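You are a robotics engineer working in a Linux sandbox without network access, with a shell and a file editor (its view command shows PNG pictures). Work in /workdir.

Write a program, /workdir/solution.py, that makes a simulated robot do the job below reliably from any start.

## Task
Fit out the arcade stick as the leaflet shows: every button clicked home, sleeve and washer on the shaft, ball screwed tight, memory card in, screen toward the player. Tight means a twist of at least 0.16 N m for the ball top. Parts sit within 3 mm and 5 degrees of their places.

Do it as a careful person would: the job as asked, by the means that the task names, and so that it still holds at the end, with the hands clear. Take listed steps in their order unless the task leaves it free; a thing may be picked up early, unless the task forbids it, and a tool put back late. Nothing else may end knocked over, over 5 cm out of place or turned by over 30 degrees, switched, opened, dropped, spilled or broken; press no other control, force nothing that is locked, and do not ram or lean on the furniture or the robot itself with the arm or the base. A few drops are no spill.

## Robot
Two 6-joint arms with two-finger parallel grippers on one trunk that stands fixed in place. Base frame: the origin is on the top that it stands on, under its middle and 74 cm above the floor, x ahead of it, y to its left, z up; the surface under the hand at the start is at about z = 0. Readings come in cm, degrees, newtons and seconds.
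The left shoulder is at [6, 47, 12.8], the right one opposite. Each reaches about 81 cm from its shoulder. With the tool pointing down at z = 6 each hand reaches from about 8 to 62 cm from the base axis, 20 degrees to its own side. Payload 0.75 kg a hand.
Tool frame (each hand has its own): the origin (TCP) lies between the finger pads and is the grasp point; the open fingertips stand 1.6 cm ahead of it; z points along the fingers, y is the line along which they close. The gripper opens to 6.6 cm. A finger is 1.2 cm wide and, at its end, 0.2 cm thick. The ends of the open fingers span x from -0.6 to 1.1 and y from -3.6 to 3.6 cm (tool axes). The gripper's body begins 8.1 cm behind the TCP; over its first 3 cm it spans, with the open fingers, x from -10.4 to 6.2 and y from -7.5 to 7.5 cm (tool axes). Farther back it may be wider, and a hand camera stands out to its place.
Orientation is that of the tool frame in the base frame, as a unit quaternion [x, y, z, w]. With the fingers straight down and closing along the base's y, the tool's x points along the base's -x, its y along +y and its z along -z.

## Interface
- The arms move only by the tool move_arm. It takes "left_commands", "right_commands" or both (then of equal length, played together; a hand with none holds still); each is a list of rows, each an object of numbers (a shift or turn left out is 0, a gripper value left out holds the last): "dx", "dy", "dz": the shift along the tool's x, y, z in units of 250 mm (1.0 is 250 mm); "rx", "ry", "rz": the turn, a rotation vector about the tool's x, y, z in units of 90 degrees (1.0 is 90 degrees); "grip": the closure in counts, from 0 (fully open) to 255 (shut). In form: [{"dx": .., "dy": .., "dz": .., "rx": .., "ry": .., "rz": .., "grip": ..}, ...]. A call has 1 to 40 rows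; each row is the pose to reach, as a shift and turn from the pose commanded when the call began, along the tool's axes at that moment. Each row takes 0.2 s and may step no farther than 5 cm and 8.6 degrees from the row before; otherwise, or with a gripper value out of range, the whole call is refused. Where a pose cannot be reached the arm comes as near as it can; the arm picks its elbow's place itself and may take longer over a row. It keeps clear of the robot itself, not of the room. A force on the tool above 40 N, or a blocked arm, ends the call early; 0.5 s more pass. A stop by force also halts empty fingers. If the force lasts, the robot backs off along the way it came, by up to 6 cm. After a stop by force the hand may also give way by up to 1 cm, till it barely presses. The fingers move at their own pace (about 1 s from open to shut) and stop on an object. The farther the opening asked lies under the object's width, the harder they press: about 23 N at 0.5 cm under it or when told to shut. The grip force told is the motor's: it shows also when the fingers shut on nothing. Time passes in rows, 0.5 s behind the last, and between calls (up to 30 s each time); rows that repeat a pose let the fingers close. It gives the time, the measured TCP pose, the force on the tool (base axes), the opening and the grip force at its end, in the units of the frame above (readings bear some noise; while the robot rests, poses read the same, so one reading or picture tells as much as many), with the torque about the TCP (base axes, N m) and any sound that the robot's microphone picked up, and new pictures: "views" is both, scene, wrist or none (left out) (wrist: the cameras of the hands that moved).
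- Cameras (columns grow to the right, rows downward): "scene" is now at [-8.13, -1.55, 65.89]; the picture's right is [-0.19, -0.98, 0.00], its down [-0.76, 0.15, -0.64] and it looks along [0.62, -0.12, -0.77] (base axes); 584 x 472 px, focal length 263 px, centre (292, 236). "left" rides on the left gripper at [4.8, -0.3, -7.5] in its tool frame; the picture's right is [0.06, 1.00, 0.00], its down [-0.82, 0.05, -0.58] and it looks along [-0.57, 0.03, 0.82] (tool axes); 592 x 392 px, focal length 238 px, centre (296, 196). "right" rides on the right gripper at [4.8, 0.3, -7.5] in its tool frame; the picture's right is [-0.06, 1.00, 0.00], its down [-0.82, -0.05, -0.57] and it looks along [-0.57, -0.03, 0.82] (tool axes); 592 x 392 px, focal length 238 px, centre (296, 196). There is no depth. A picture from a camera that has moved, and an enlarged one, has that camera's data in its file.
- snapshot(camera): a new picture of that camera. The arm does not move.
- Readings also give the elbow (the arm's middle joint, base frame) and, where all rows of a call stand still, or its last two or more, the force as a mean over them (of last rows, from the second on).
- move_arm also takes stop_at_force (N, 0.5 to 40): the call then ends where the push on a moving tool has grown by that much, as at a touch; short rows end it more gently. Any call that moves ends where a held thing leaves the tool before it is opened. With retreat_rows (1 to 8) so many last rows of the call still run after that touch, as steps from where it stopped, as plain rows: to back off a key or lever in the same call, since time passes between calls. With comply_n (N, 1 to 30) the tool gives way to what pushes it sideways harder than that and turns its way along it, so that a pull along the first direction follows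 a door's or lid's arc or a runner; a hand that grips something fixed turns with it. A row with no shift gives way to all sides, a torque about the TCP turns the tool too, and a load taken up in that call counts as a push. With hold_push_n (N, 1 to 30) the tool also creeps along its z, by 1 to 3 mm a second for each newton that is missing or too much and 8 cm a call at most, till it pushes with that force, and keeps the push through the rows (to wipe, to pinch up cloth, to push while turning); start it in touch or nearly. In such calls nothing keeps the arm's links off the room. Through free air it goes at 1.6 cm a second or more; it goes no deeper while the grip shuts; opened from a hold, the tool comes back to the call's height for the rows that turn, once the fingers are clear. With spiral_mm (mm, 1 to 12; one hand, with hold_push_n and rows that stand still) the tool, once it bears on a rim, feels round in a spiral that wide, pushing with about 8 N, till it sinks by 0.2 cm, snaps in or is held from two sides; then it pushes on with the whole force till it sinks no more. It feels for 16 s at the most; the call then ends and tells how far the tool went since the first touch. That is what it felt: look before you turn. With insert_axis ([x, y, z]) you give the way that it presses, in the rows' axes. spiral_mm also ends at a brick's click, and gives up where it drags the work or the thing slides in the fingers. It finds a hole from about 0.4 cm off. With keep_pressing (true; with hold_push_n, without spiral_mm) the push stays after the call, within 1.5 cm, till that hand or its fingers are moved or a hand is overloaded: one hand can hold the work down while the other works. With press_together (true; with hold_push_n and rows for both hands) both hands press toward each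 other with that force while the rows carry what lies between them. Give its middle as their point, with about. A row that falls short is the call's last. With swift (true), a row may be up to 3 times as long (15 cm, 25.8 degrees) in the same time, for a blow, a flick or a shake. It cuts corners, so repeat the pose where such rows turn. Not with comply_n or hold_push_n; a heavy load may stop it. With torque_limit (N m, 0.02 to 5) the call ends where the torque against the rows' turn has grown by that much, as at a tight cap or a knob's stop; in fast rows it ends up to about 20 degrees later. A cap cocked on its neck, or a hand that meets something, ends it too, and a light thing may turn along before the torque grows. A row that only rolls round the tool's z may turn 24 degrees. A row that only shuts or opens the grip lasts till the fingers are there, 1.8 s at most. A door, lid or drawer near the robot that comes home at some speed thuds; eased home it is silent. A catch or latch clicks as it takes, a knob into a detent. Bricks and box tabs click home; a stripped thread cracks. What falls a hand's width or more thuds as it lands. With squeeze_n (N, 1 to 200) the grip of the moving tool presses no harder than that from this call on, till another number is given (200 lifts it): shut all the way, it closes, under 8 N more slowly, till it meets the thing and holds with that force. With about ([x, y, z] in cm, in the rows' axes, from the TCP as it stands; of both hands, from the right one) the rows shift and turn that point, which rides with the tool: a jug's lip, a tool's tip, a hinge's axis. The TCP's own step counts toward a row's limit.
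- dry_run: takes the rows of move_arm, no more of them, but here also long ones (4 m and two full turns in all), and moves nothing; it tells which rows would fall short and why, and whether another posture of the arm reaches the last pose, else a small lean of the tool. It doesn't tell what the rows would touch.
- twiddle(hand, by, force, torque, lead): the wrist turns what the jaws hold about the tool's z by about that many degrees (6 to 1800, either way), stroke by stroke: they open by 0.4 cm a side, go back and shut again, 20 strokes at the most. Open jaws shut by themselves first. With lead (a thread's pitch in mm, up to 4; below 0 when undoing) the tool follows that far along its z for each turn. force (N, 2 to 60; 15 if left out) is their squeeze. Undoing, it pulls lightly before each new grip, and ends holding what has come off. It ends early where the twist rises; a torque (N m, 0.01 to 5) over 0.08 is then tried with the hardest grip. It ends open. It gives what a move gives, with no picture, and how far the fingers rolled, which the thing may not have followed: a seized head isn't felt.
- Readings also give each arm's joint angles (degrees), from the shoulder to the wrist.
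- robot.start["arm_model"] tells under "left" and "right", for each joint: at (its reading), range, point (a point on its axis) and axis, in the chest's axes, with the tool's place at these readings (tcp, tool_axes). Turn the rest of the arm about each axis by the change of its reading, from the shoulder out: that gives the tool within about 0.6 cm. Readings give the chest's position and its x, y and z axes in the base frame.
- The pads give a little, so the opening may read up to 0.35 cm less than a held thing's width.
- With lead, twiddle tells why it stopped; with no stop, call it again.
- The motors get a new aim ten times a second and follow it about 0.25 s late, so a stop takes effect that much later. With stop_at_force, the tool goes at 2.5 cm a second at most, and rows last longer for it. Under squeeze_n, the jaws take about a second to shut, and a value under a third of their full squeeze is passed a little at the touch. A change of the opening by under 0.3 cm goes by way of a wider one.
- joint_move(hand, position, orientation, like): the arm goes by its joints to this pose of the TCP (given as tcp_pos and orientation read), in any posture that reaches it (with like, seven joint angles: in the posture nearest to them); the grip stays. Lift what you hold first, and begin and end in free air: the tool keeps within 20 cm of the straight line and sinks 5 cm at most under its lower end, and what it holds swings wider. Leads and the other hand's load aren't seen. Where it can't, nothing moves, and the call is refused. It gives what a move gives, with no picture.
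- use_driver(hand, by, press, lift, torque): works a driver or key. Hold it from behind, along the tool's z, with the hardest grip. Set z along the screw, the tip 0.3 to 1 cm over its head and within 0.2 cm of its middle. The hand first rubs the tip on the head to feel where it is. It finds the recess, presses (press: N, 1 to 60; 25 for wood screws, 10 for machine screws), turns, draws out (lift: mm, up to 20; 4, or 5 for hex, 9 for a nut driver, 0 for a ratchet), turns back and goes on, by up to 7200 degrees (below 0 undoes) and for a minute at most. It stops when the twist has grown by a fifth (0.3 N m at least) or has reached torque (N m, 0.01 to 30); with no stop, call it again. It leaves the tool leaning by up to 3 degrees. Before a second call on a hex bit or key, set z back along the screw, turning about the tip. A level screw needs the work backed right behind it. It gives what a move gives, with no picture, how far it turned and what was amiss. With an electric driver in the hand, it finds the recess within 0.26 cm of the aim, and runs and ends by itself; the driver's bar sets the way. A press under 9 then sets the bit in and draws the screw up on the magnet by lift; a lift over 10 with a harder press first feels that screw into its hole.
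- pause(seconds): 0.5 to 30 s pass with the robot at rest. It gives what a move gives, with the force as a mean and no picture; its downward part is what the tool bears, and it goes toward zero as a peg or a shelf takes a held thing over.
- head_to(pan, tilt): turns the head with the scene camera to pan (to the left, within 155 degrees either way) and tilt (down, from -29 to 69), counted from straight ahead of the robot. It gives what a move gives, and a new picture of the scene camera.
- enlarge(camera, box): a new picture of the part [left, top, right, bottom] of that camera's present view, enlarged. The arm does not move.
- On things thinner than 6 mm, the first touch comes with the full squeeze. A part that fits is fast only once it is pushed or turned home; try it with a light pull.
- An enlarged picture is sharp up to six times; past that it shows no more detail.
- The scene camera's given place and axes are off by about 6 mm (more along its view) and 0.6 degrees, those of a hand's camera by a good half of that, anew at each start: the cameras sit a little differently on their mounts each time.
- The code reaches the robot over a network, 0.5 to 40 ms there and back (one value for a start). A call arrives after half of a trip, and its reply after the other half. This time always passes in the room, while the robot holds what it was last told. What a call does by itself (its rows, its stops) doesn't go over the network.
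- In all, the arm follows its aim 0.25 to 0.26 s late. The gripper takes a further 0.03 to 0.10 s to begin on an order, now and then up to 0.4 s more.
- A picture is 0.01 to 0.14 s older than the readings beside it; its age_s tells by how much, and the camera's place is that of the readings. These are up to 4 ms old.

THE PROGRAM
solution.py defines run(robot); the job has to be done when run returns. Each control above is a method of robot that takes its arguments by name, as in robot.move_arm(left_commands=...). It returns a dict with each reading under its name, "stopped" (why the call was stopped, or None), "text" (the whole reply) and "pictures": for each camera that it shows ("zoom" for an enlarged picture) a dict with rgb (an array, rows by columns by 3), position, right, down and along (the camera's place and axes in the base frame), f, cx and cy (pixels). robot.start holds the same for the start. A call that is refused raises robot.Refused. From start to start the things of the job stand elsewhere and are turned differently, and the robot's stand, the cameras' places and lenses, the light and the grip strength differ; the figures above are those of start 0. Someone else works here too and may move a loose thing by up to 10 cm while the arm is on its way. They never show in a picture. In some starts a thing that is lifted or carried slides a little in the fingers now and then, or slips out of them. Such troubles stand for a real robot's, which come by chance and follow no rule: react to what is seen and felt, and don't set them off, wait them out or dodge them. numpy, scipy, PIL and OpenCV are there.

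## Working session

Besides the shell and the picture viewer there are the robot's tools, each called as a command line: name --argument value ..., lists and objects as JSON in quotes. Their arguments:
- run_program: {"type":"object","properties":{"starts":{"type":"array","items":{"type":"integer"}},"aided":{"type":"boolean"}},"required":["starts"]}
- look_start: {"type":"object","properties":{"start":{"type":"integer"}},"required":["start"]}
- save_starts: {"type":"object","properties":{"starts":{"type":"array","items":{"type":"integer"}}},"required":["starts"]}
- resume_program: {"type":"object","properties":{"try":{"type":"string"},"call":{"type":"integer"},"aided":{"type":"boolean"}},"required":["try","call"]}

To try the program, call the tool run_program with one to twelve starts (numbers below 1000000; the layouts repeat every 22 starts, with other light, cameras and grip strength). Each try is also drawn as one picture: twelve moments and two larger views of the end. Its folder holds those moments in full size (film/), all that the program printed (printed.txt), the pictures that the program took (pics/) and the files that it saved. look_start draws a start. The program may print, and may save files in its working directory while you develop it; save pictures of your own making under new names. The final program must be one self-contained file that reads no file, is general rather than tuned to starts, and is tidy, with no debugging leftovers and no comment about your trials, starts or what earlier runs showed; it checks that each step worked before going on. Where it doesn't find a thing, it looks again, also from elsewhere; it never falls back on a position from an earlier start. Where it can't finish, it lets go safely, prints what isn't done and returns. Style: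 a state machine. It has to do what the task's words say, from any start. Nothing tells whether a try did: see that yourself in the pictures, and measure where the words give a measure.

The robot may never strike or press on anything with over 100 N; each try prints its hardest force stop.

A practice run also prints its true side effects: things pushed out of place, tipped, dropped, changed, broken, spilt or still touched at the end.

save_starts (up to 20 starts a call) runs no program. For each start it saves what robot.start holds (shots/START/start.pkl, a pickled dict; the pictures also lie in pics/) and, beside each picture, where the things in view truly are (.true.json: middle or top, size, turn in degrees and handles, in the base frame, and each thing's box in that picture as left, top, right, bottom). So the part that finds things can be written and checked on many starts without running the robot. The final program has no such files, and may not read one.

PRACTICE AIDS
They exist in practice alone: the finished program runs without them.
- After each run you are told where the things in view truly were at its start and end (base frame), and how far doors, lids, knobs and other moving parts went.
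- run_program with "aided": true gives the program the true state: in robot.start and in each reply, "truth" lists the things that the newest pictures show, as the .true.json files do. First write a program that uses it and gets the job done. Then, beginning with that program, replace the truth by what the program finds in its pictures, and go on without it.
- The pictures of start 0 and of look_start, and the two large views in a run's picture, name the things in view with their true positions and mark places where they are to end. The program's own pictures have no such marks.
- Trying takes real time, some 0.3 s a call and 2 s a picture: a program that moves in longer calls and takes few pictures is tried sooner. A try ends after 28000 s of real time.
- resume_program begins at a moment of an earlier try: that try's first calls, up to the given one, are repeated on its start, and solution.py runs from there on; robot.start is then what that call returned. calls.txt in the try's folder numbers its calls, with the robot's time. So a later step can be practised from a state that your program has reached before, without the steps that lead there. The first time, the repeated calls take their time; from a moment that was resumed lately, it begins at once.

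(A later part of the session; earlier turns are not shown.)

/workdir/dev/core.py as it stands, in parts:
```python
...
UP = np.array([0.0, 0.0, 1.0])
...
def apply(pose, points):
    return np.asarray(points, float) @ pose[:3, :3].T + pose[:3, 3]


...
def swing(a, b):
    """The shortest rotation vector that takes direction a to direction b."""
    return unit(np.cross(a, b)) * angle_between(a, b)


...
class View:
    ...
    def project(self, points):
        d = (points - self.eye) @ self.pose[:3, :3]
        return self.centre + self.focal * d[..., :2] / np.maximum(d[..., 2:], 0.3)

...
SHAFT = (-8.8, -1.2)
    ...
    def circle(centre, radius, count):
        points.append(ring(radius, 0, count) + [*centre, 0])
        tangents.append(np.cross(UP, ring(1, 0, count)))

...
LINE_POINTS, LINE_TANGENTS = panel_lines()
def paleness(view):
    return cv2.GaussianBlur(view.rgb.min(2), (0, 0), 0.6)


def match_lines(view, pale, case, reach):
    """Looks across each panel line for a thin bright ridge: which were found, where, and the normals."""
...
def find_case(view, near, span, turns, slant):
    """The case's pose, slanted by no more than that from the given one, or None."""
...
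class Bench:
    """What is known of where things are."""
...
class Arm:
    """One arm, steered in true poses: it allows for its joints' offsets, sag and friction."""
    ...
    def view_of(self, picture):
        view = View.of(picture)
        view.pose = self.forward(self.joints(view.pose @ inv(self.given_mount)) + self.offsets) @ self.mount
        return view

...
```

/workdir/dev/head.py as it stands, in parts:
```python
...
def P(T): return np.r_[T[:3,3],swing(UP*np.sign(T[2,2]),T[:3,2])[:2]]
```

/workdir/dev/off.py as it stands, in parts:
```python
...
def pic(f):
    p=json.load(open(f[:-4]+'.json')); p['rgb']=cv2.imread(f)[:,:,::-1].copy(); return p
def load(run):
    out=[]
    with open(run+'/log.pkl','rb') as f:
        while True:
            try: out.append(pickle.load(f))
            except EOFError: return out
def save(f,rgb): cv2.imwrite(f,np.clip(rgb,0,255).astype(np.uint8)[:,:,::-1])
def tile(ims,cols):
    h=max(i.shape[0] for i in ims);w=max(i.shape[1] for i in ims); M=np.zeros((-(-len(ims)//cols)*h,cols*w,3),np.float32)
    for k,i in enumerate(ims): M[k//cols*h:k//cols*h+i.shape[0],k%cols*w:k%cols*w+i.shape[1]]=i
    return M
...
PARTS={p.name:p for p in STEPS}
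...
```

```bash
cd /workdir && cat >> dev/off.py <<'E'
def states(run):
    S=[]
    with open(f'runs/{run}/states.pkl','rb') as f:
        try:
            while True: S.append(pickle.load(f))
        except EOFError: return S
core.P=lambda T: np.r_[T[:3,3],swing(UP*np.sign(T[2,2]),T[:3,2])[:2]]; P=core.P; core.tru=lambda *a:''
def world(run,n,S=None):
    """bench and arms as known when the state containing call n began"""
    s=[x for x in (S or states(run)) if x['n']<n][-1]; b=Bench(); arms={}
    b.case,b.leaflet,b.holder=s['case'],s['leaflet'],s['holder']; b.loose={PARTS[k]:T for k,T in s['loose'].items()}; b.fitted=[PARTS[k] for k in s['fitted']]
    for side,d in s['arms'].items(): a=arms[side]=Arm.__new__(Arm); a.side=side; a.__dict__.update(d)
    return s,b,arms
def handview(run,n,S=None):
    s,b,arms=world(run,n,S); A=arms[s['side']]; v=A.view_of(pic(glob.glob(f'runs/{run}/my/{n:04d}_*.png')[0]))
    if A.balance is not None: v.rgb*=A.balance
    return v,b,A,s
def drawcase(v,case,im=None,k=2):
    im=cv2.resize((v.rgb/255).clip(0,1)**.75*255,None,fx=k,fy=k) if im is None else im
    found,t,_=match_lines(v,paleness(v),case,2)
    for q,f in zip(v.project(apply(case,LINE_POINTS)),found): cv2.circle(im,tuple(np.round((q+.5)*k-.5).astype(int)),1,(0,255,0) if f else (255,0,255),-1)
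    return im
E
cat > /tmp/a.py <<'E'
from off import *
ims=[]
for run,n in (('024_start5',580),('024_start5',454)):
    v,b,A,s=handview(run,n); c=find_case(v,b.case,11,range(-21,22,3),7); print(P(c),apply(c,[*SHAFT,3.5])); im=drawcase(v,c)
    ims.append(im)
fs=sorted(glob.glob('runs/024_start7/my/*left.png'))[1:4]
for f in fs[:2]:
    v,b,A,s=handview('024_start7',int(f[-13:-9])); ims.append(drawcase(v,b.case))
save('/tmp/m1.png',cv2.resize(tile(ims,2),None,fx=.7,fy=.7,interpolation=cv2.INTER_AREA))
E
rm -f /tmp/m?.png; ./py /tmp/a.py
```

```text
[ 27.44 -13.     5.6   -1.39  -0.64] [26.   -4.15  8.87]
[ 27.77 -13.03   5.26   0.29  -0.12] [26.3  -4.29  8.8 ]
```

View /tmp/m1.png

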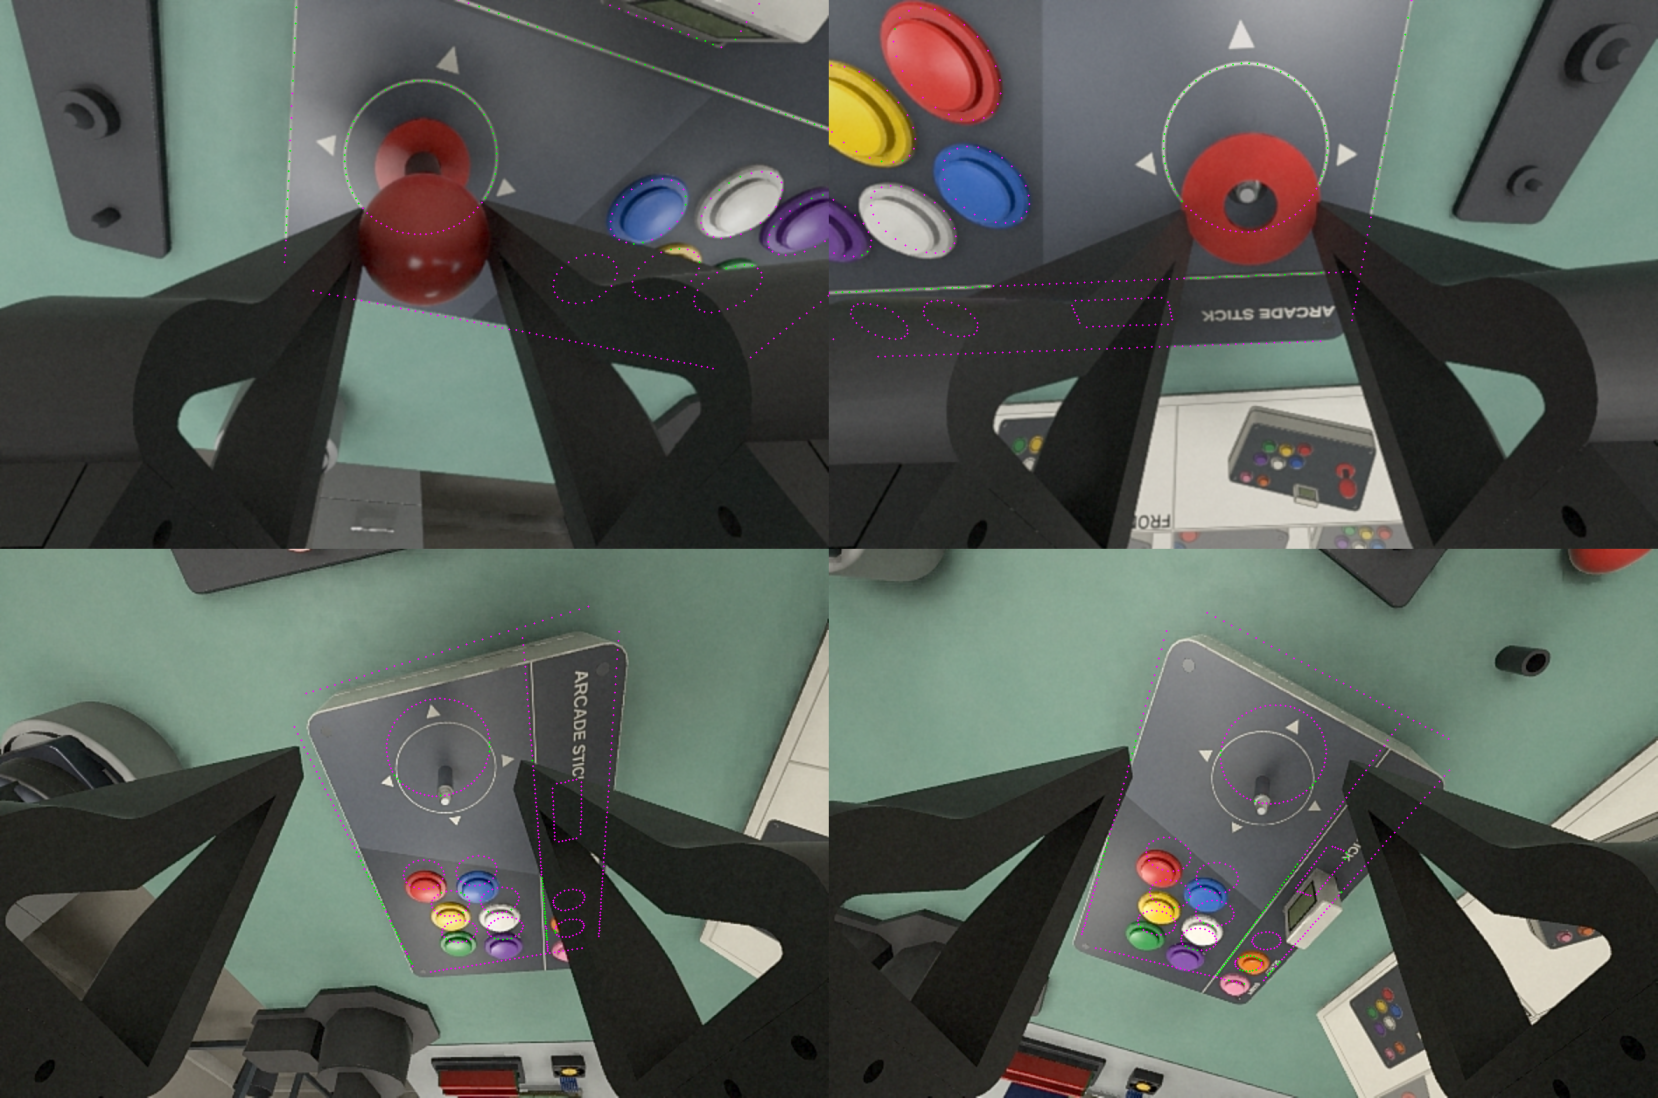

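```bash
cd /workdir && wc -l src/*.py && cat src/00*.py 2>/dev/null; ls src; cat src/10_geom.py src/20_panel.py
```

```text
  165 src/10_geom.py
  122 src/20_panel.py
  395 src/30_parts.py
  204 src/40_arm.py
  231 src/50_plan.py
  137 src/60_eyes.py
  448 src/70_job.py
 1702 total
10_geom.py
20_panel.py
30_parts.py
40_arm.py
50_plan.py
60_eyes.py
70_job.py
"""Fits out the arcade stick in the leaflet's order: buttons, card, sleeve, washer, ball.

Lengths are in cm and angles in degrees; a pose is a 4 x 4 matrix. The scene camera finds the
things, the hand cameras guide each grasp and each insertion, and a state machine (Job) checks
every step before it goes on.
"""
import itertools
from collections import Counter
from dataclasses import dataclass, replace
from enum import Enum, auto

import cv2
import numpy as np
from scipy.spatial.transform import Rotation

# ---------------------------------------------------------------- geometry

UP = np.array([0.0, 0.0, 1.0])
norm = np.linalg.norm
inv = np.linalg.inv


def unit(v):
    return v / (norm(v, axis=-1, keepdims=True) + 1e-12)


def shift(x=0.0, y=0.0, z=0.0):
    pose = np.eye(4)
    pose[:3, 3] = x, y, z
    return pose


def turn(axis, angle):
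    """The pose that turns about the x, y or z axis."""
    i, j = {"x": (1, 2), "y": (2, 0), "z": (0, 1)}[axis]
    c, s = np.cos(np.radians(angle)), np.sin(np.radians(angle))
    pose = np.eye(4)
    pose[i, i], pose[i, j], pose[j, i], pose[j, j] = c, -s, s, c
    return pose


def spin(rotvec, pivot=(0.0, 0.0, 0.0)):
    """The pose that turns by a rotation vector about a point."""
    pose = np.eye(4)
    pose[:3, :3] = cv2.Rodrigues(np.radians(np.asarray(rotvec, float)))[0]
    pose[:3, 3] = pivot - pose[:3, :3] @ pivot
    return pose


def rotvec_of(pose):
    return Rotation.from_matrix(pose[:3, :3]).as_rotvec(degrees=True)


def apply(pose, points):
    return np.asarray(points, float) @ pose[:3, :3].T + pose[:3, 3]


def heading(v):
    return np.degrees(np.arctan2(v[1], v[0]))


def angle_between(a, b):
    return np.degrees(np.arctan2(norm(np.cross(a, b)), np.dot(a, b)))


def swing(a, b):
    """The shortest rotation vector that takes direction a to direction b."""
    return unit(np.cross(a, b)) * angle_between(a, b)


def pointing_down(point, yaw, lean=0.0):
    """A tool pose whose camera looks toward yaw and whose fingers lean that way."""
    return shift(*point) @ turn("z", yaw) @ turn("y", 180 - lean)


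def ring(radius, z, count=48):
    a = np.arange(count) * 2 * np.pi / count
    return np.c_[radius * np.cos(a), radius * np.sin(a), np.full(count, float(z))]


def robust_fit(residuals, spread, scale, start=None, rounds=4):
    """Gauss-Newton with Cauchy weights; each parameter is expected within its spread of zero."""
    spread = np.asarray(spread, float)
    x = np.zeros(len(spread)) if start is None else start
    for _ in range(rounds):
        r = residuals(x)
        slope = np.array([(residuals(x + d) - r) / 1e-3 for d in np.eye(len(x)) * 1e-3])
        weighted = slope / (scale ** 2 + r ** 2)
        x = x - np.linalg.solve(weighted @ slope.T + np.diag(spread ** -2.0),
                                weighted @ r + x / spread ** 2)
    return x


@dataclass
class View:
    """A picture with the pose and lens of the camera that took it."""
    rgb: np.ndarray
    pose: np.ndarray
    focal: float
    centre: np.ndarray

    @staticmethod
    def of(picture):
        u, _, vt = np.linalg.svd(np.array([picture[k] for k in ("right", "down", "along")], float).T)
        pose = shift(*picture["position"])
        pose[:3, :3] = u @ vt
        return View(np.asarray(picture["rgb"], np.float32), pose, picture["f"],
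                    np.array([picture["cx"], picture["cy"]]) - 0.5)

    @property
    def eye(self):
        return self.pose[:3, 3]

    @property
    def size(self):
        return np.array(self.rgb.shape[1::-1])

    def depth(self, points):
        return (points - self.eye) @ self.pose[:3, 2]

    def project(self, points):
        d = (points - self.eye) @ self.pose[:3, :3]
        return self.centre + self.focal * d[..., :2] / np.maximum(d[..., 2:], 0.3)

    def rays(self, pixels):
        d = (np.asarray(pixels, float) - self.centre) / self.focal
        return unit(np.concatenate([d, np.ones_like(d[..., :1])], -1) @ self.pose[:3, :3].T)

    def at_height(self, pixels, z):
        d = self.rays(pixels)
        return self.eye + d * (z - self.eye[2]) / np.minimum(d[..., 2:], -1e-3)

    def shows(self, pixels, margin=0):
        return np.all((pixels >= margin) & (pixels <= self.size - 1 - margin), -1)


def sample(image, pixels):
    """The image's values at a two-dimensional array of pixel positions."""
    pixels = pixels.astype(np.float32)
    return cv2.remap(image, pixels[..., 0], pixels[..., 1], cv2.INTER_LINEAR,
                     borderMode=cv2.BORDER_REPLICATE)


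def across(view, points, tangents):
    """Where points on curves appear, and the curves' unit normals in the picture."""
    pixels = view.project(points)
    t = unit(view.project(points + 0.01 * tangents) - pixels)
    return pixels, np.c_[-t[:, 1], t[:, 0]]


def stitched(whole, tiles):
    """One large view, made of a picture and enlarged parts of it."""
    zoom = tiles[0].focal / whole.focal
    low = np.min([-tile.centre * tiles[0].focal / tile.focal for tile in tiles], 0)
    high = np.max([(tile.size - tile.centre) * tiles[0].focal / tile.focal for tile in tiles], 0)
    grid = np.stack(np.meshgrid(*map(np.arange, low, high - 1)), -1) / (zoom * whole.focal)
    rgb = sample(whole.rgb, whole.centre + grid * whole.focal)
    for tile in tiles:
        pixels = tile.centre + grid * tile.focal
        inside = tile.shows(pixels)
        sharp = sample(tile.rgb, pixels)[inside]
        rgb[inside] = sharp * np.median((rgb[inside][::7] + 1) / (sharp[::7] + 1), 0)
    return View(rgb, whole.pose, zoom * whole.focal, -low)


# ---------------------------------------------------------------- the case
# Its frame lies in the middle of the panel: x to the player's right, y away from the player.

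PANEL_HEIGHT = 5.3
PANEL_HALF = np.array([14.0, 8.8])
HOLES = {"blue": (1.5, -0.6), "white": (5.3, 0.7), "purple": (9.1, 0.7),
         "red": (0.8, -4.6), "yellow": (4.6, -3.3), "green": (8.4, -3.3),
         "orange": (6.8, 6.2), "pink": (10.6, 6.2)}
SMALL = ("orange", "pink")
SHAFT = (-8.8, -1.2)
SHAFT_TOP = 3.55
SLOT = (-2.2, 6.2)


def panel_lines():
    """Points on the panel's white lines, with the lines' directions."""
    points, tangents = [], []

    def circle(centre, radius, count):
        points.append(ring(radius, 0, count) + [*centre, 0])
        tangents.append(np.cross(UP, ring(1, 0, count)))

    def line(a, b, count):
        points.append(np.linspace([*a, 0], [*b, 0], count))
        tangents.append(np.tile(unit(points[-1][1] - points[-1][0]), (count, 1)))

    for name, centre in HOLES.items():
        circle(centre, 1.257 if name in SMALL else 1.562, 24)
    circle(SHAFT, 3.078, 72)
    line((-13.5, 4.21), (13.5, 4.21), 80)
    for s in (-1, 1):
        line((SLOT[0] - 2.15, SLOT[1] + s * 0.894), (SLOT[0] + 2.15, SLOT[1] + s * 0.894), 14)
        line((SLOT[0] + s * 2.44, SLOT[1] - 0.6), (SLOT[0] + s * 2.44, SLOT[1] + 0.6), 6)
        line((-12.5, s * 8.777), (12.5, s * 8.777), 60)
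        line((s * 13.977, -7.3), (s * 13.977, 7.3), 36)
    return np.vstack(points), np.vstack(tangents)


LINE_POINTS, LINE_TANGENTS = panel_lines()


def paleness(view):
    return cv2.GaussianBlur(view.rgb.min(2), (0, 0), 0.6)


def match_lines(view, pale, case, reach):
    """Looks across each panel line for a thin bright ridge: which were found, where, and the normals."""
    points, tangents = apply(case, LINE_POINTS), LINE_TANGENTS @ case[:3, :3].T
    pixels, normals = across(view, points, tangents)
    beside = view.project(points + 0.12 * np.cross(case[:3, 2], tangents))
    step = np.clip(np.abs(((beside - pixels) * normals).sum(1)) / 3.5, 0.5, 8)
    ticks = np.arange(-2 * reach - 4, 2 * reach + 5)
    profile = sample(pale, pixels[:, None] + normals[:, None] * (step[:, None] * ticks)[..., None])
    middle, flank = profile[:, 4:-4], np.maximum(profile[:, :-8], profile[:, 8:])
    contrast = (middle - flank) / (flank + 25)
    ridge = (middle >= profile[:, 3:-5]) & (middle >= profile[:, 5:-3]) & (contrast > 0.12)
    score = ridge * np.minimum(contrast, 0.3) * (1 - 0.3 * np.abs(ticks[4:-4]) / reach)
    rows, best = np.arange(len(points)), score.argmax(1)
    window = profile[rows[:, None], best[:, None] + np.arange(9)]
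    weight = np.maximum(window - (0.7 * flank + 0.3 * middle)[rows, best, None], 1e-6)
    offset = (best - 2 * reach + weight @ np.arange(-4, 5) / weight.sum(1)) * step
    found = (score[rows, best] > 0) & view.shows(pixels, 3) & (view.depth(points) > 2)
    return found, (pixels + normals * offset[:, None])[found], normals[found]


def track_case(view, case, reaches=(7, 4, 2, 2)):
    """Refines the case's pose; also gives how many line points then match."""
    pale, misfit = paleness(view), np.zeros(0)
    for reach in reaches:
        found, targets, normals = match_lines(view, pale, case, reach)
        if found.sum() < 30:
            return case, 0
        points = apply(case, LINE_POINTS[found])

        def motion(x):
            return shift(*x[:3]) @ spin(x[3:], points.mean(0))

        def residuals(x):
            return ((view.project(apply(motion(x), points)) - targets) * normals).sum(1)

        x = robust_fit(residuals, [0.5] * 3 + [1.5] * 3, reach / 6)
        case, misfit = motion(x) @ case, np.abs(residuals(x))
    return case, int((misfit < 0.6).sum())


def search_case(view, near, span, turns):
    """The likeliest poses of the case within a span of a pose and in its plane, best first."""
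    cell = 0.2
    pale = paleness(view)
    width = max(5, int(0.45 * view.focal / norm(view.eye - near[:3, 3])) | 1)
    ground = cv2.morphologyEx(pale, cv2.MORPH_OPEN, np.ones((width, width)))
    ridges = np.clip((pale - ground) / (ground + 25) - 0.2, 0, 0.25)
    ticks = np.arange(-17 - span, 17 + span, cell / 3)
    pixels = view.project(apply(near, np.stack(np.meshgrid(ticks, ticks, [0.0]), -1)[:, :, 0]))
    plan = cv2.resize(sample(ridges, pixels) * view.shows(pixels), None, fx=1 / 3, fy=1 / 3,
                      interpolation=cv2.INTER_AREA)
    guesses = []
    for yaw in turns:
        cells = ((apply(turn("z", yaw), LINE_POINTS) + 17) / cell).astype(int)
        pattern = np.zeros((round(34 / cell),) * 2, np.float32)
        pattern[cells[:, 1], cells[:, 0]] = 1
        pattern = cv2.GaussianBlur(pattern, (0, 0), 1.2) - cv2.GaussianBlur(pattern, (0, 0), 4)
        _, score, _, corner = cv2.minMaxLoc(cv2.matchTemplate(plan, pattern, cv2.TM_CCORR))
        guesses.append((score, near @ shift(*(np.array(corner) * cell - span)) @ turn("z", yaw)))
    return [pose for _, pose in sorted(guesses, key=lambda guess: -guess[0])]


def find_case(view, near, span, turns, slant):
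    """The case's pose, slanted by no more than that from the given one, or None."""
    fits = [track_case(view, guess, (12, 8, 5, 3, 2, 2)) for guess in search_case(view, near, span, turns)[:3]]
    fits.append(track_case(view, near))
    fits = [(count, case) for case, count in fits
            if count >= 60 and angle_between(case[:3, 2], near[:3, 2]) < slant
            and abs(case[2, 3] - near[2, 3]) < 0.4 * slant]
    return max(fits, key=lambda fit: fit[0])[1] if fits else None


def levelled(case):
    """The case's pose with what was measured of its height and slant taken out."""
    return shift(*case[:2, 3], PANEL_HEIGHT) @ turn("z", heading(case[:, 0]))
```

```bash
cd /workdir && cat src/30_parts.py
```

```text
# ---------------------------------------------------------------- the parts
# A part's frame lies in the middle of its foot, with z up when it is fitted.


def lathe(*profile):
    return np.vstack([ring(radius, z) for radius, z in profile])


def block(half_x, half_y, low, high):
    return np.array(list(itertools.product((-half_x, half_x), (-half_y, half_y), (low, high))), float)


def loft(*profile):
    """A solid through rectangles with rounded corners, each given by its half sides and its height."""
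    corner = ring(0.1, 0, 8) @ turn("z", 22.5)[:3, :3]
    return np.vstack([corner + np.sign(corner) * [x - 0.092, y - 0.092, 0] + [0, 0, z] for x, y, z in profile])


@dataclass(frozen=True, eq=False)
class Part:
    name: str
    kind: str
    colour: str
    pieces: tuple  # corners of convex pieces
    rests: tuple  # the poses in which it can lie on a level surface, the upright one first
    seat: tuple  # where its foot belongs, in the case's frame

    @property
    def corners(self):
        return np.vstack(self.pieces)

    @property
    def height(self):
        return self.corners[:, 2].max()

    @property
    def radius(self):
        return self.corners[:, 0].max()

    def middle(self, pose):
        return apply(pose, [0, 0, BALL_MIDDLE if self.kind == "ball" else self.height / 2])


def make_part(name, kind, colour, pieces, rests, seat=()):
    lying = [shift(z=-apply(rest, np.vstack(pieces))[:, 2].min()) @ rest for rest in rests]
    return Part(name, kind, colour, tuple(pieces), (np.eye(4), *lying), seat)


def make_button(colour):
    r = 1.375 if colour in SMALL else 1.675
    pieces = [lathe((r - 0.335, 0), (r - 0.19, 0.25), (r - 0.19, BUTTON_DEPTH)),
              lathe((r, BUTTON_DEPTH), (r, 2.42), (r - 0.1, 2.55)),
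              lathe((r - 0.45, 2.55), (r - 0.45, 2.845), (r - 0.55, 2.95))]
    return make_part(f"{colour} button", "button", colour, pieces, [turn("y", 85), turn("y", 180)],
                     (*HOLES[colour], -BUTTON_DEPTH))


BUTTON_DEPTH = 2.2
BALL_RADIUS, BALL_MIDDLE = 1.75, 1.55
BUTTONS = [make_button(colour) for colour in ("purple", "white", "blue", "green", "yellow", "red", "pink", "orange")]
CARD = make_part("memory card", "card", "white",
                 [loft((2.25, 0.7, 0), (2.35, 0.8, 0.32), (2.35, 0.8, 6.52), (2.28, 0.73, 6.6))],
                 [turn("x", 90), turn("y", 90)], (*SLOT, -3.6))
SLEEVE = make_part("sleeve", "sleeve", "black", [lathe((0.7, 0), (0.7, 2.6))], [turn("y", 90)], (*SHAFT, 0))
WASHER = make_part("washer", "washer", "red", [lathe((1.9, 0), (1.9, 0.2))], [], (*SHAFT, 0))
BALL = make_part("ball top", "ball", "red",
                 [lathe(*[(BALL_RADIUS * np.sin(a), BALL_MIDDLE + BALL_RADIUS * np.cos(a))
                          for a in np.linspace(0, np.arccos(-BALL_MIDDLE / BALL_RADIUS), 22)])], [], (*SHAFT, 2.7))
STEPS = [*BUTTONS, CARD, SLEEVE, WASHER, BALL]
HOLDER = make_part("peg holder", "holder", "black", [block(2.6, 8.2, 0, 0.8)], [])
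PEGS, PEG_SHOULDER, PEG_TOP = (-5.6, 0, 5.6), 1.8, 2.4
LEAFLET_CORNERS = np.array([[0, -21, 0], [0, 21, 0], [13.5, 21, 26.5], [13.5, -21, 26.5]])
CASE_CORNERS = block(*PANEL_HALF, -PANEL_HEIGHT, 0)

# ---------------------------------------------------------------- seeing the parts

MAT_COLOUR = np.array([95, 126, 112], np.float32)
HUES = {"red": (3, 11, 0.33), "orange": (24, 10, 0.5), "yellow": (48, 14, 0.5), "green": (130, 13, 0.42),
        "blue": (220, 20, 0.45), "purple": (270, 22, 0.33), "pink": (337, 14, 0.2),
        "mat": (155, 25, 0.15), "screen": (88, 20, 0.24)}


def mat_balance(rgb):
    """The colour gains that give the mat its usual colour."""
    r, g, b = rgb[::3, ::3].reshape(-1, 3).T
    mat = (g > 1.12 * r) & (g < 1.7 * r) & (g > 0.95 * b) & (b > 0.85 * r) & (g > 55)
    return MAT_COLOUR / np.percentile(np.c_[r, g, b][mat], 60, axis=0).astype(np.float32)


def coloured(view, colour):
    """Which pixels of a colour-balanced view have that colour."""
    hue, saturation, value = cv2.split(cv2.cvtColor(cv2.GaussianBlur(view.rgb, (0, 0), 0.9), cv2.COLOR_RGB2HSV))
    if colour == "black":
        return (value < 48) | (value < 85) & (saturation < 0.13)
    if colour == "white":
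        warm = (hue < 122) | (hue > 330)
        return (value > 60) & (saturation < np.where(warm, 0.2, np.where(value > 170, 0.1, 0.03)))
    middle, width, least = HUES[colour]
    return (np.abs((hue - middle + 180) % 360 - 180) < width) & (saturation * np.minimum(value / 70, 1) > least)


def grown(mask, margin):
    return cv2.dilate(mask.astype(np.uint8), np.ones((2 * margin + 1,) * 2)) > 0


def without_specks(mask, margin):
    return grown(~grown(~mask, margin), margin)


def silhouette(view, pieces, grow=0):
    """Which pixels these convex pieces cover."""
    mask = np.zeros(view.rgb.shape[:2], np.uint8)
    for piece in pieces:
        depth = view.depth(piece)
        front, back = piece[depth > 1], piece[depth <= 1]
        if len(front) and len(back):
            share = (depth[depth > 1, None] - 1) / (depth[depth > 1, None] - depth[depth <= 1])
            front = np.vstack([front, *(front[:, None] + share[..., None] * (back - front[:, None]))])
        if len(front):
            hull = cv2.convexHull(view.project(front).astype(np.float32))
            cv2.fillConvexPoly(mask, np.round(hull * 4).astype(np.int32), 1, shift=2)
    return grown(mask, grow)


def pieces_at(part, pose):
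    return [apply(pose, piece) for piece in part.pieces]


def outline(view, part, pose):
    """Points on the part that lie on its outline in the picture, and the outward normals there."""
    pieces = pieces_at(part, pose)
    hulls = [piece[cv2.convexHull(view.project(piece).astype(np.float32), returnPoints=False)[:, 0]] for piece in pieces]
    flats = [view.project(hull) for hull in hulls]
    sides = [np.roll(flat, -1, 0) - flat for flat in flats]
    outward = [unit(side[:, ::-1] * [1, -1]) for side in sides]
    points, normals = [], []
    for k, hull in enumerate(hulls):
        way = np.r_[0, np.cumsum(norm(sides[k], axis=1))]
        at = np.interp((np.arange(64) + 0.5) * way[-1] / 64, way, np.arange(len(way)))
        i = np.minimum(at.astype(int), len(hull) - 1)
        on = hull[i] + (at - i)[:, None] * (np.roll(hull, -1, 0) - hull)[i]
        free = np.ones(len(on), bool)
        for other in set(range(len(hulls))) - {k}:
            free &= ((view.project(on)[:, None] - flats[other]) * outward[other]).sum(2).max(1) > 0
        points.append(on[free])
        normals.append(outward[k][i][free])
    return np.vstack(points), np.vstack(normals)


def match_outline(view, belief, pixels, normals, reach):
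    """Looks across an outline for where the part's colour ends: where that was found, and the places."""
    ticks = np.arange(-reach - 3, reach + 3.1, 0.5)
    profile = sample(belief, pixels[:, None] + normals[:, None] * ticks[:, None])
    mean = cv2.blur(profile, (5, 1))
    drop = mean[:, 2:-10] - mean[:, 10:-2]
    best = (drop + 0.1 * (profile[:, 5:-7] - profile[:, 7:-5]) - 0.2 * np.abs(ticks[6:-6]) / reach).argmax(1)
    found = (drop[np.arange(len(best)), best] > 0.7) & view.shows(pixels, 3)
    edge = pixels + normals * ticks[best + 6, None]
    colours = sample(view.rgb, edge[:, None] + normals[:, None] * np.linspace(-2.5, 2.5, 11)[:, None])
    change = colours[:, 0] - colours[:, -1]
    share = ((colours - colours[:, -1:]) * change[:, None]).sum(2) / ((change ** 2).sum(1)[:, None] + 1)
    edge += normals * np.clip(5.5 * (share.clip(0, 1).mean(1) - 0.5), -1.5, 1.5)[:, None]
    return found, edge


def fit_outline(view, belief, part, pose, spread, reaches):
    """Moves a pose, within a spread of shifts and turns, onto the outline; also gives the share that fits."""
    start, pivot, x = pose, part.middle(pose), np.zeros(6)

    def motion(y):
        return shift(*y[:3]) @ spin(y[3:], pivot)

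    for reach in reaches:
        points, normals = outline(view, part, pose)
        found, targets = match_outline(view, belief, view.project(points), normals, reach)
        if found.sum() < 8:
            return pose, 0.0
        points = apply(inv(motion(x)), points[found])

        def residuals(y):
            return ((view.project(apply(motion(y), points)) - targets[found]) * normals[found]).sum(1)

        x = robust_fit(residuals, spread, reach / 3, x, 2)
        pose = motion(x) @ start
    return pose, float((1 / (1 + (residuals(x) / 0.7) ** 2)).sum() / len(found))


def edge_strength(slopes, pixels, normals):
    """How sharply the colour changes across an outline, for each row of pixel positions."""
    return norm(sample(slopes[0], pixels) * normals[:, :1] + sample(slopes[1], pixels) * normals[:, 1:], axis=2)


def refine(view, part, pose, spread):
    """Searches within a spread of shifts and turns for the pose whose outline lies on the picture's edges."""
    pivot, spread = part.middle(pose), np.asarray(spread, float)
    grain = max(1.0, 0.02 * view.focal / norm(pivot - view.eye))
    soft, sharp = (cv2.GaussianBlur(view.rgb, (0, 0), blur * grain) for blur in (1.5, 0.7))
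    coarse, fine, plain = (np.gradient(image, axis=(1, 0))
                           for image in (1.5 * grain * np.log(soft + 25), 0.7 * grain * np.log(sharp + 25), sharp))

    def motion(x):
        return shift(*x[:3]) @ spin(x[3:], pivot)

    x, draws = np.zeros(6), np.random.default_rng(0).normal(size=(2000, 6)) * np.linspace(0, 1.5, 2000)[:, None] ** 0.5
    for width in (1, 0.4, 0.15):
        points, normals = outline(view, part, motion(x) @ pose)
        steps = width * spread * draws
        moved = points + steps[:, None, :3] + np.cross(np.radians(steps[:, None, 3:]), points - pivot)
        score = np.tanh(edge_strength(coarse, view.project(moved), normals) / 0.12).mean(1)
        x = x + steps[np.argmax(score - 0.008 * (((x + steps) / spread) ** 2).sum(1))]
    for reach in (4, 2.5, 1.5):
        points, normals = outline(view, part, motion(x) @ pose)
        ticks = np.linspace(-1, 1, 41)[:, None]
        pixels = view.project(points) + normals * (reach * grain * ticks)[..., None]
        strength = edge_strength(fine, pixels, normals)
        close = np.abs(ticks - ticks[strength.argmax(0), 0]) * reach < 0.9
        best = (edge_strength(plain, pixels, normals) * close).argmax(0)
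        targets = pixels[best, np.arange(len(best))]
        found = (strength.max(0) > 0.025) & (np.abs(ticks[best, 0]) < 1) & view.shows(targets, 2)
        points = apply(inv(motion(x)), points)

        def residuals(y):
            return ((view.project(apply(motion(y), points)) - targets) * normals).sum(1)[found]

        x = robust_fit(residuals, spread, reach * grain / 3, x, 2)
    return motion(x) @ pose, float((np.abs(residuals(x)) < 0.8 * grain).sum() / len(found))


def overlap(view, belief, part, pose):
    """How well the part's silhouette covers the pixels of its colour and no others (0 to 1)."""
    cover = silhouette(view, pieces_at(part, pose))
    if part is WASHER:
        cover &= ~silhouette(view, [apply(pose, ring(0.75, 0.2))])
    hit, hidden = (cover & (belief == 1)).sum(), (cover & (belief == 0.5)).sum()
    return hit / ((belief == 1).sum() + (cover & (belief == 0)).sum() + 0.15 * hidden + 1)


def cropped(view, low, high):
    """A part of a view, and the slices that cut it out."""
    low, high = np.maximum(low, 0).astype(int), np.minimum(high, view.size).astype(int)
    window = np.s_[low[1]:high[1], low[0]:high[0]]
    return View(view.rgb[window], view.pose, view.focal, view.centre - low), window


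def blobs(view, mask, hidden):
    """Each patch of a mask as a small view with its belief: 1 in it, 0 outside, a half where hidden."""
    _, labels, stats, _ = cv2.connectedComponentsWithStats(mask.astype(np.uint8))
    for label, (x, y, width, height, area) in enumerate(stats):
        if label and area > 40:
            pad = 12 + max(width, height) // 2
            small, window = cropped(view, [x - pad, y - pad], [x + width + pad, y + height + pad])
            yield small, np.where(labels[window] == label, 1, 0.5 * (hidden | mask)[window]).astype(np.float32)


@dataclass
class Sighting:
    score: float
    part: Part
    pose: np.ndarray


def explain(view, belief, part, floor, leeway):
    """The pose, lying on a level at that height, in which the part best explains a patch."""
    centroid = np.argwhere(belief == 1).mean(0)[::-1]
    area, guesses = (belief == 1).sum(), []
    for rest in part.rests:
        middle = part.middle(rest)
        spot = view.at_height(centroid, floor + middle[2])
        span = 180 if part.kind in ("card", "holder") else 1 if abs(rest[2, 2]) > 0.9 else 360
        poses = [shift(*spot) @ turn("z", yaw) @ shift(*-middle) @ rest for yaw in range(0, span, 15)]
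        if not 0.15 < area / (silhouette(view, pieces_at(part, poses[0])).sum() + 1) < 3:
            continue
        poses.sort(key=lambda pose: -overlap(view, belief, part, pose))
        guesses += [(pose, 0.0 if rest is part.rests[0] else 0.04) for pose in poses[:5 if part is CARD else 3]]
    best, wide = Sighting(0.0, part, None), max(4, 0.25 * area ** 0.5)
    for guess, doubt in guesses:
        pose, share = fit_outline(view, belief, part, guess, [2, 2, leeway, 0.1, 0.1, 30], (wide, wide / 2, 3, 2))
        score = overlap(view, belief, part, pose) + 0.5 * share - doubt - 0.01 * ((pose[2, 3] - guess[2, 3]) / leeway) ** 2
        if score > best.score:
            best = Sighting(score, part, pose)
    return best


def turned_like(part, pose, before):
    """Of the poses in which a part has the same outline, the one nearest to an earlier pose."""
    if part is BALL:
        return shift(*(part.middle(pose) - part.middle(before))) @ before
    twin = pose @ spin([180, 0, 0] if part is SLEEVE else [0, 0, 180], part.middle(np.eye(4)))
    return max((pose, twin), key=lambda option: (option * before)[:3, 0 if part is CARD else 2].sum())


def with_screen(view, pose):
    """The card's pose, turned so that its screen is on the side that the view tells."""
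    side = np.sign(apply(inv(pose), view.eye)[1])
    face = np.stack(np.meshgrid(np.linspace(-2.15, 2.15, 44), [0.8 * side], np.linspace(3.6, 6.3, 28)), -1)[0]
    dark, light = np.percentile(sample(view.rgb[..., 0], view.project(apply(pose, face))), [12, 80])
    note("screen", side, round(dark / light, 2))  #dev
    return pose if (dark < 0.6 * light) == (side < 0) else pose @ turn("z", 180)


def with_hole(view, pose):
    """The ball's pose, turned so that its hole is where the view shows it; None if it shows none."""
    middle = BALL.middle(pose)
    a, b = np.meshgrid(*[np.linspace(-1, 1, 81)] * 2)
    c = np.sqrt(np.maximum(0, 1 - a ** 2 - b ** 2))
    directions = apply(spin(swing(UP, view.eye - middle)), np.stack([a, b, c], -1))
    light = sample(view.rgb.max(2), view.project(middle + BALL_MIDDLE * directions))
    around = cv2.morphologyEx(light * (c > 0.15), cv2.MORPH_CLOSE, np.ones((21, 21)))
    hole = without_specks((light < 0.4 * around) & (around > 50) & (c > 0.25), 1)
    note("hole", hole.sum())  #dev
    return spin(swing(-pose[:3, 2], directions[hole].mean(0)), middle) @ pose if hole.sum() > 25 else None


def find_leaflet(view):
    """The pose of the leaflet's lower edge, from where white paper borders on the mat."""
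    paper = cv2.GaussianBlur(coloured(view, "white").astype(np.float32) - coloured(view, "mat"), (0, 0), 1.2)
    a, b, c, d = LEAFLET_CORNERS
    edge = np.vstack([np.linspace(a, b, 30), np.linspace(a, d, 40)[1:10], np.linspace(b, c, 40)[1:10]])
    inward = 0.5 * np.repeat([unit(d - a), [0, 1, 0], [0, -1, 0]], [30, 9, 9], 0)
    spots = np.array(list(itertools.product(np.arange(38, 66, 0.4), np.arange(-34, 12, 0.8), [0])))
    guesses = []
    for yaw in range(-20, 21, 2):
        inner, outer = (spots[:, None] + apply(turn("z", yaw), edge + s * inward) for s in (1, -1))
        score = (sample(paper, view.project(inner)) - sample(paper, view.project(outer))).mean(1)
        guesses.append((score.max(), shift(*spots[score.argmax()]) @ turn("z", yaw)))
    return max(guesses, key=lambda guess: guess[0])[1]


def inside(pose, half, point):
    return bool(np.all(np.abs(apply(inv(pose), point)[:2]) < half))


class Bench:
    """What is known of where things are."""

    def __init__(self):
        self.case = self.leaflet = self.holder = None
        self.loose = {}
        self.fitted = []

    @property
    def unfitted(self):
        return [part for part in STEPS if part not in self.fitted]

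    def seat(self, part):
        return self.case @ shift(*part.seat)

    def floors(self, part, point):
        """The heights of what a part may lie on at that point."""
        if inside(self.case, PANEL_HALF, point):
            return [PANEL_HEIGHT]
        if part is not HOLDER and self.holder is not None and inside(self.holder, HOLDER.corners.max(0)[:2], point):
            return [HOLDER.height] + [PEG_SHOULDER] * (part is WASHER)
        behind = apply(inv(self.leaflet), point)
        on_bench = -12 < point[0] < 70 and -59 < point[1] < (24.5 if point[0] > 18 else 36)
        return [0.0] if on_bench and (behind[0] < 0 or abs(behind[1]) > 21) else []

    def masks(self, view, colour, screened):
        """Which pixels may belong to a loose part of that colour, and of which it cannot be told."""
        grow = int(0.25 * view.focal / norm(view.eye - self.case[:3, 3])) + 1
        case = silhouette(view, [apply(self.case, CASE_CORNERS)], grow)
        others = np.any([without_specks(coloured(view, hue), 2) for hue in HOLES if hue != colour], 0)
        mask = coloured(view, colour)
        alike = silhouette(view, [piece for part in self.fitted if part.colour == colour
                                  for piece in pieces_at(part, self.seat(part))[part.kind == "button":]], grow) | screened
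        if colour in ("white", "black"):
            alike |= silhouette(view, [apply(self.leaflet, LEAFLET_CORNERS)], 2 * grow)
            panel = silhouette(view, [apply(self.case, np.minimum(block(*PANEL_HALF - 0.4, 0, 0), [20, 4, 0]))])
            holes = [ring(1.6, 0) + [*centre, 0] for centre in HOLES.values()] + [block(2.5, 0.9, 0, 0) + [*SLOT, 0]]
            alike |= case & ~panel | silhouette(view, [apply(self.case, hole) for hole in holes], grow)
        if colour == "white":
            mask |= grown(without_specks(coloured(view, "screen"), 1), 2 * grow) & ~coloured(view, "mat") & ~others
        if colour == "black" and self.holder is not None:
            alike |= silhouette(view, [apply(self.holder, HOLDER.corners)], grow)
        return without_specks(mask & ~alike, grow // 2), alike | case | grown(others, 2)

    def recognise(self, view, parts, leeway, screened=False, near=None):
        """The poses of those of these parts that a colour-balanced view shows (within 12 cm of a point)."""
        sightings = []
        for colour in {part.colour for part in parts}:
            for number, (small, belief) in enumerate(blobs(view, *self.masks(view, colour, screened))):
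                centroid = np.argwhere(belief == 1).mean(0)[::-1]
                for part, floor in itertools.product(parts, (0.0, HOLDER.height, PEG_SHOULDER, PANEL_HEIGHT)):
                    spot = small.at_height(centroid, floor + part.height / 2)
                    if part.colour == colour and floor in self.floors(part, spot) and (near is None or norm(spot - near) < 12):
                        sightings.append((explain(small, belief, part, floor, leeway), (colour, number)))
        found, taken = {}, set()
        for sighting, patch in sorted(sightings, key=lambda entry: -entry[0].score):
            if sighting.score > 0.8 and sighting.part not in found and patch not in taken:
                found[sighting.part] = sighting.pose
                taken.add(patch)
        self.sightings = sightings  #dev
        return found
```

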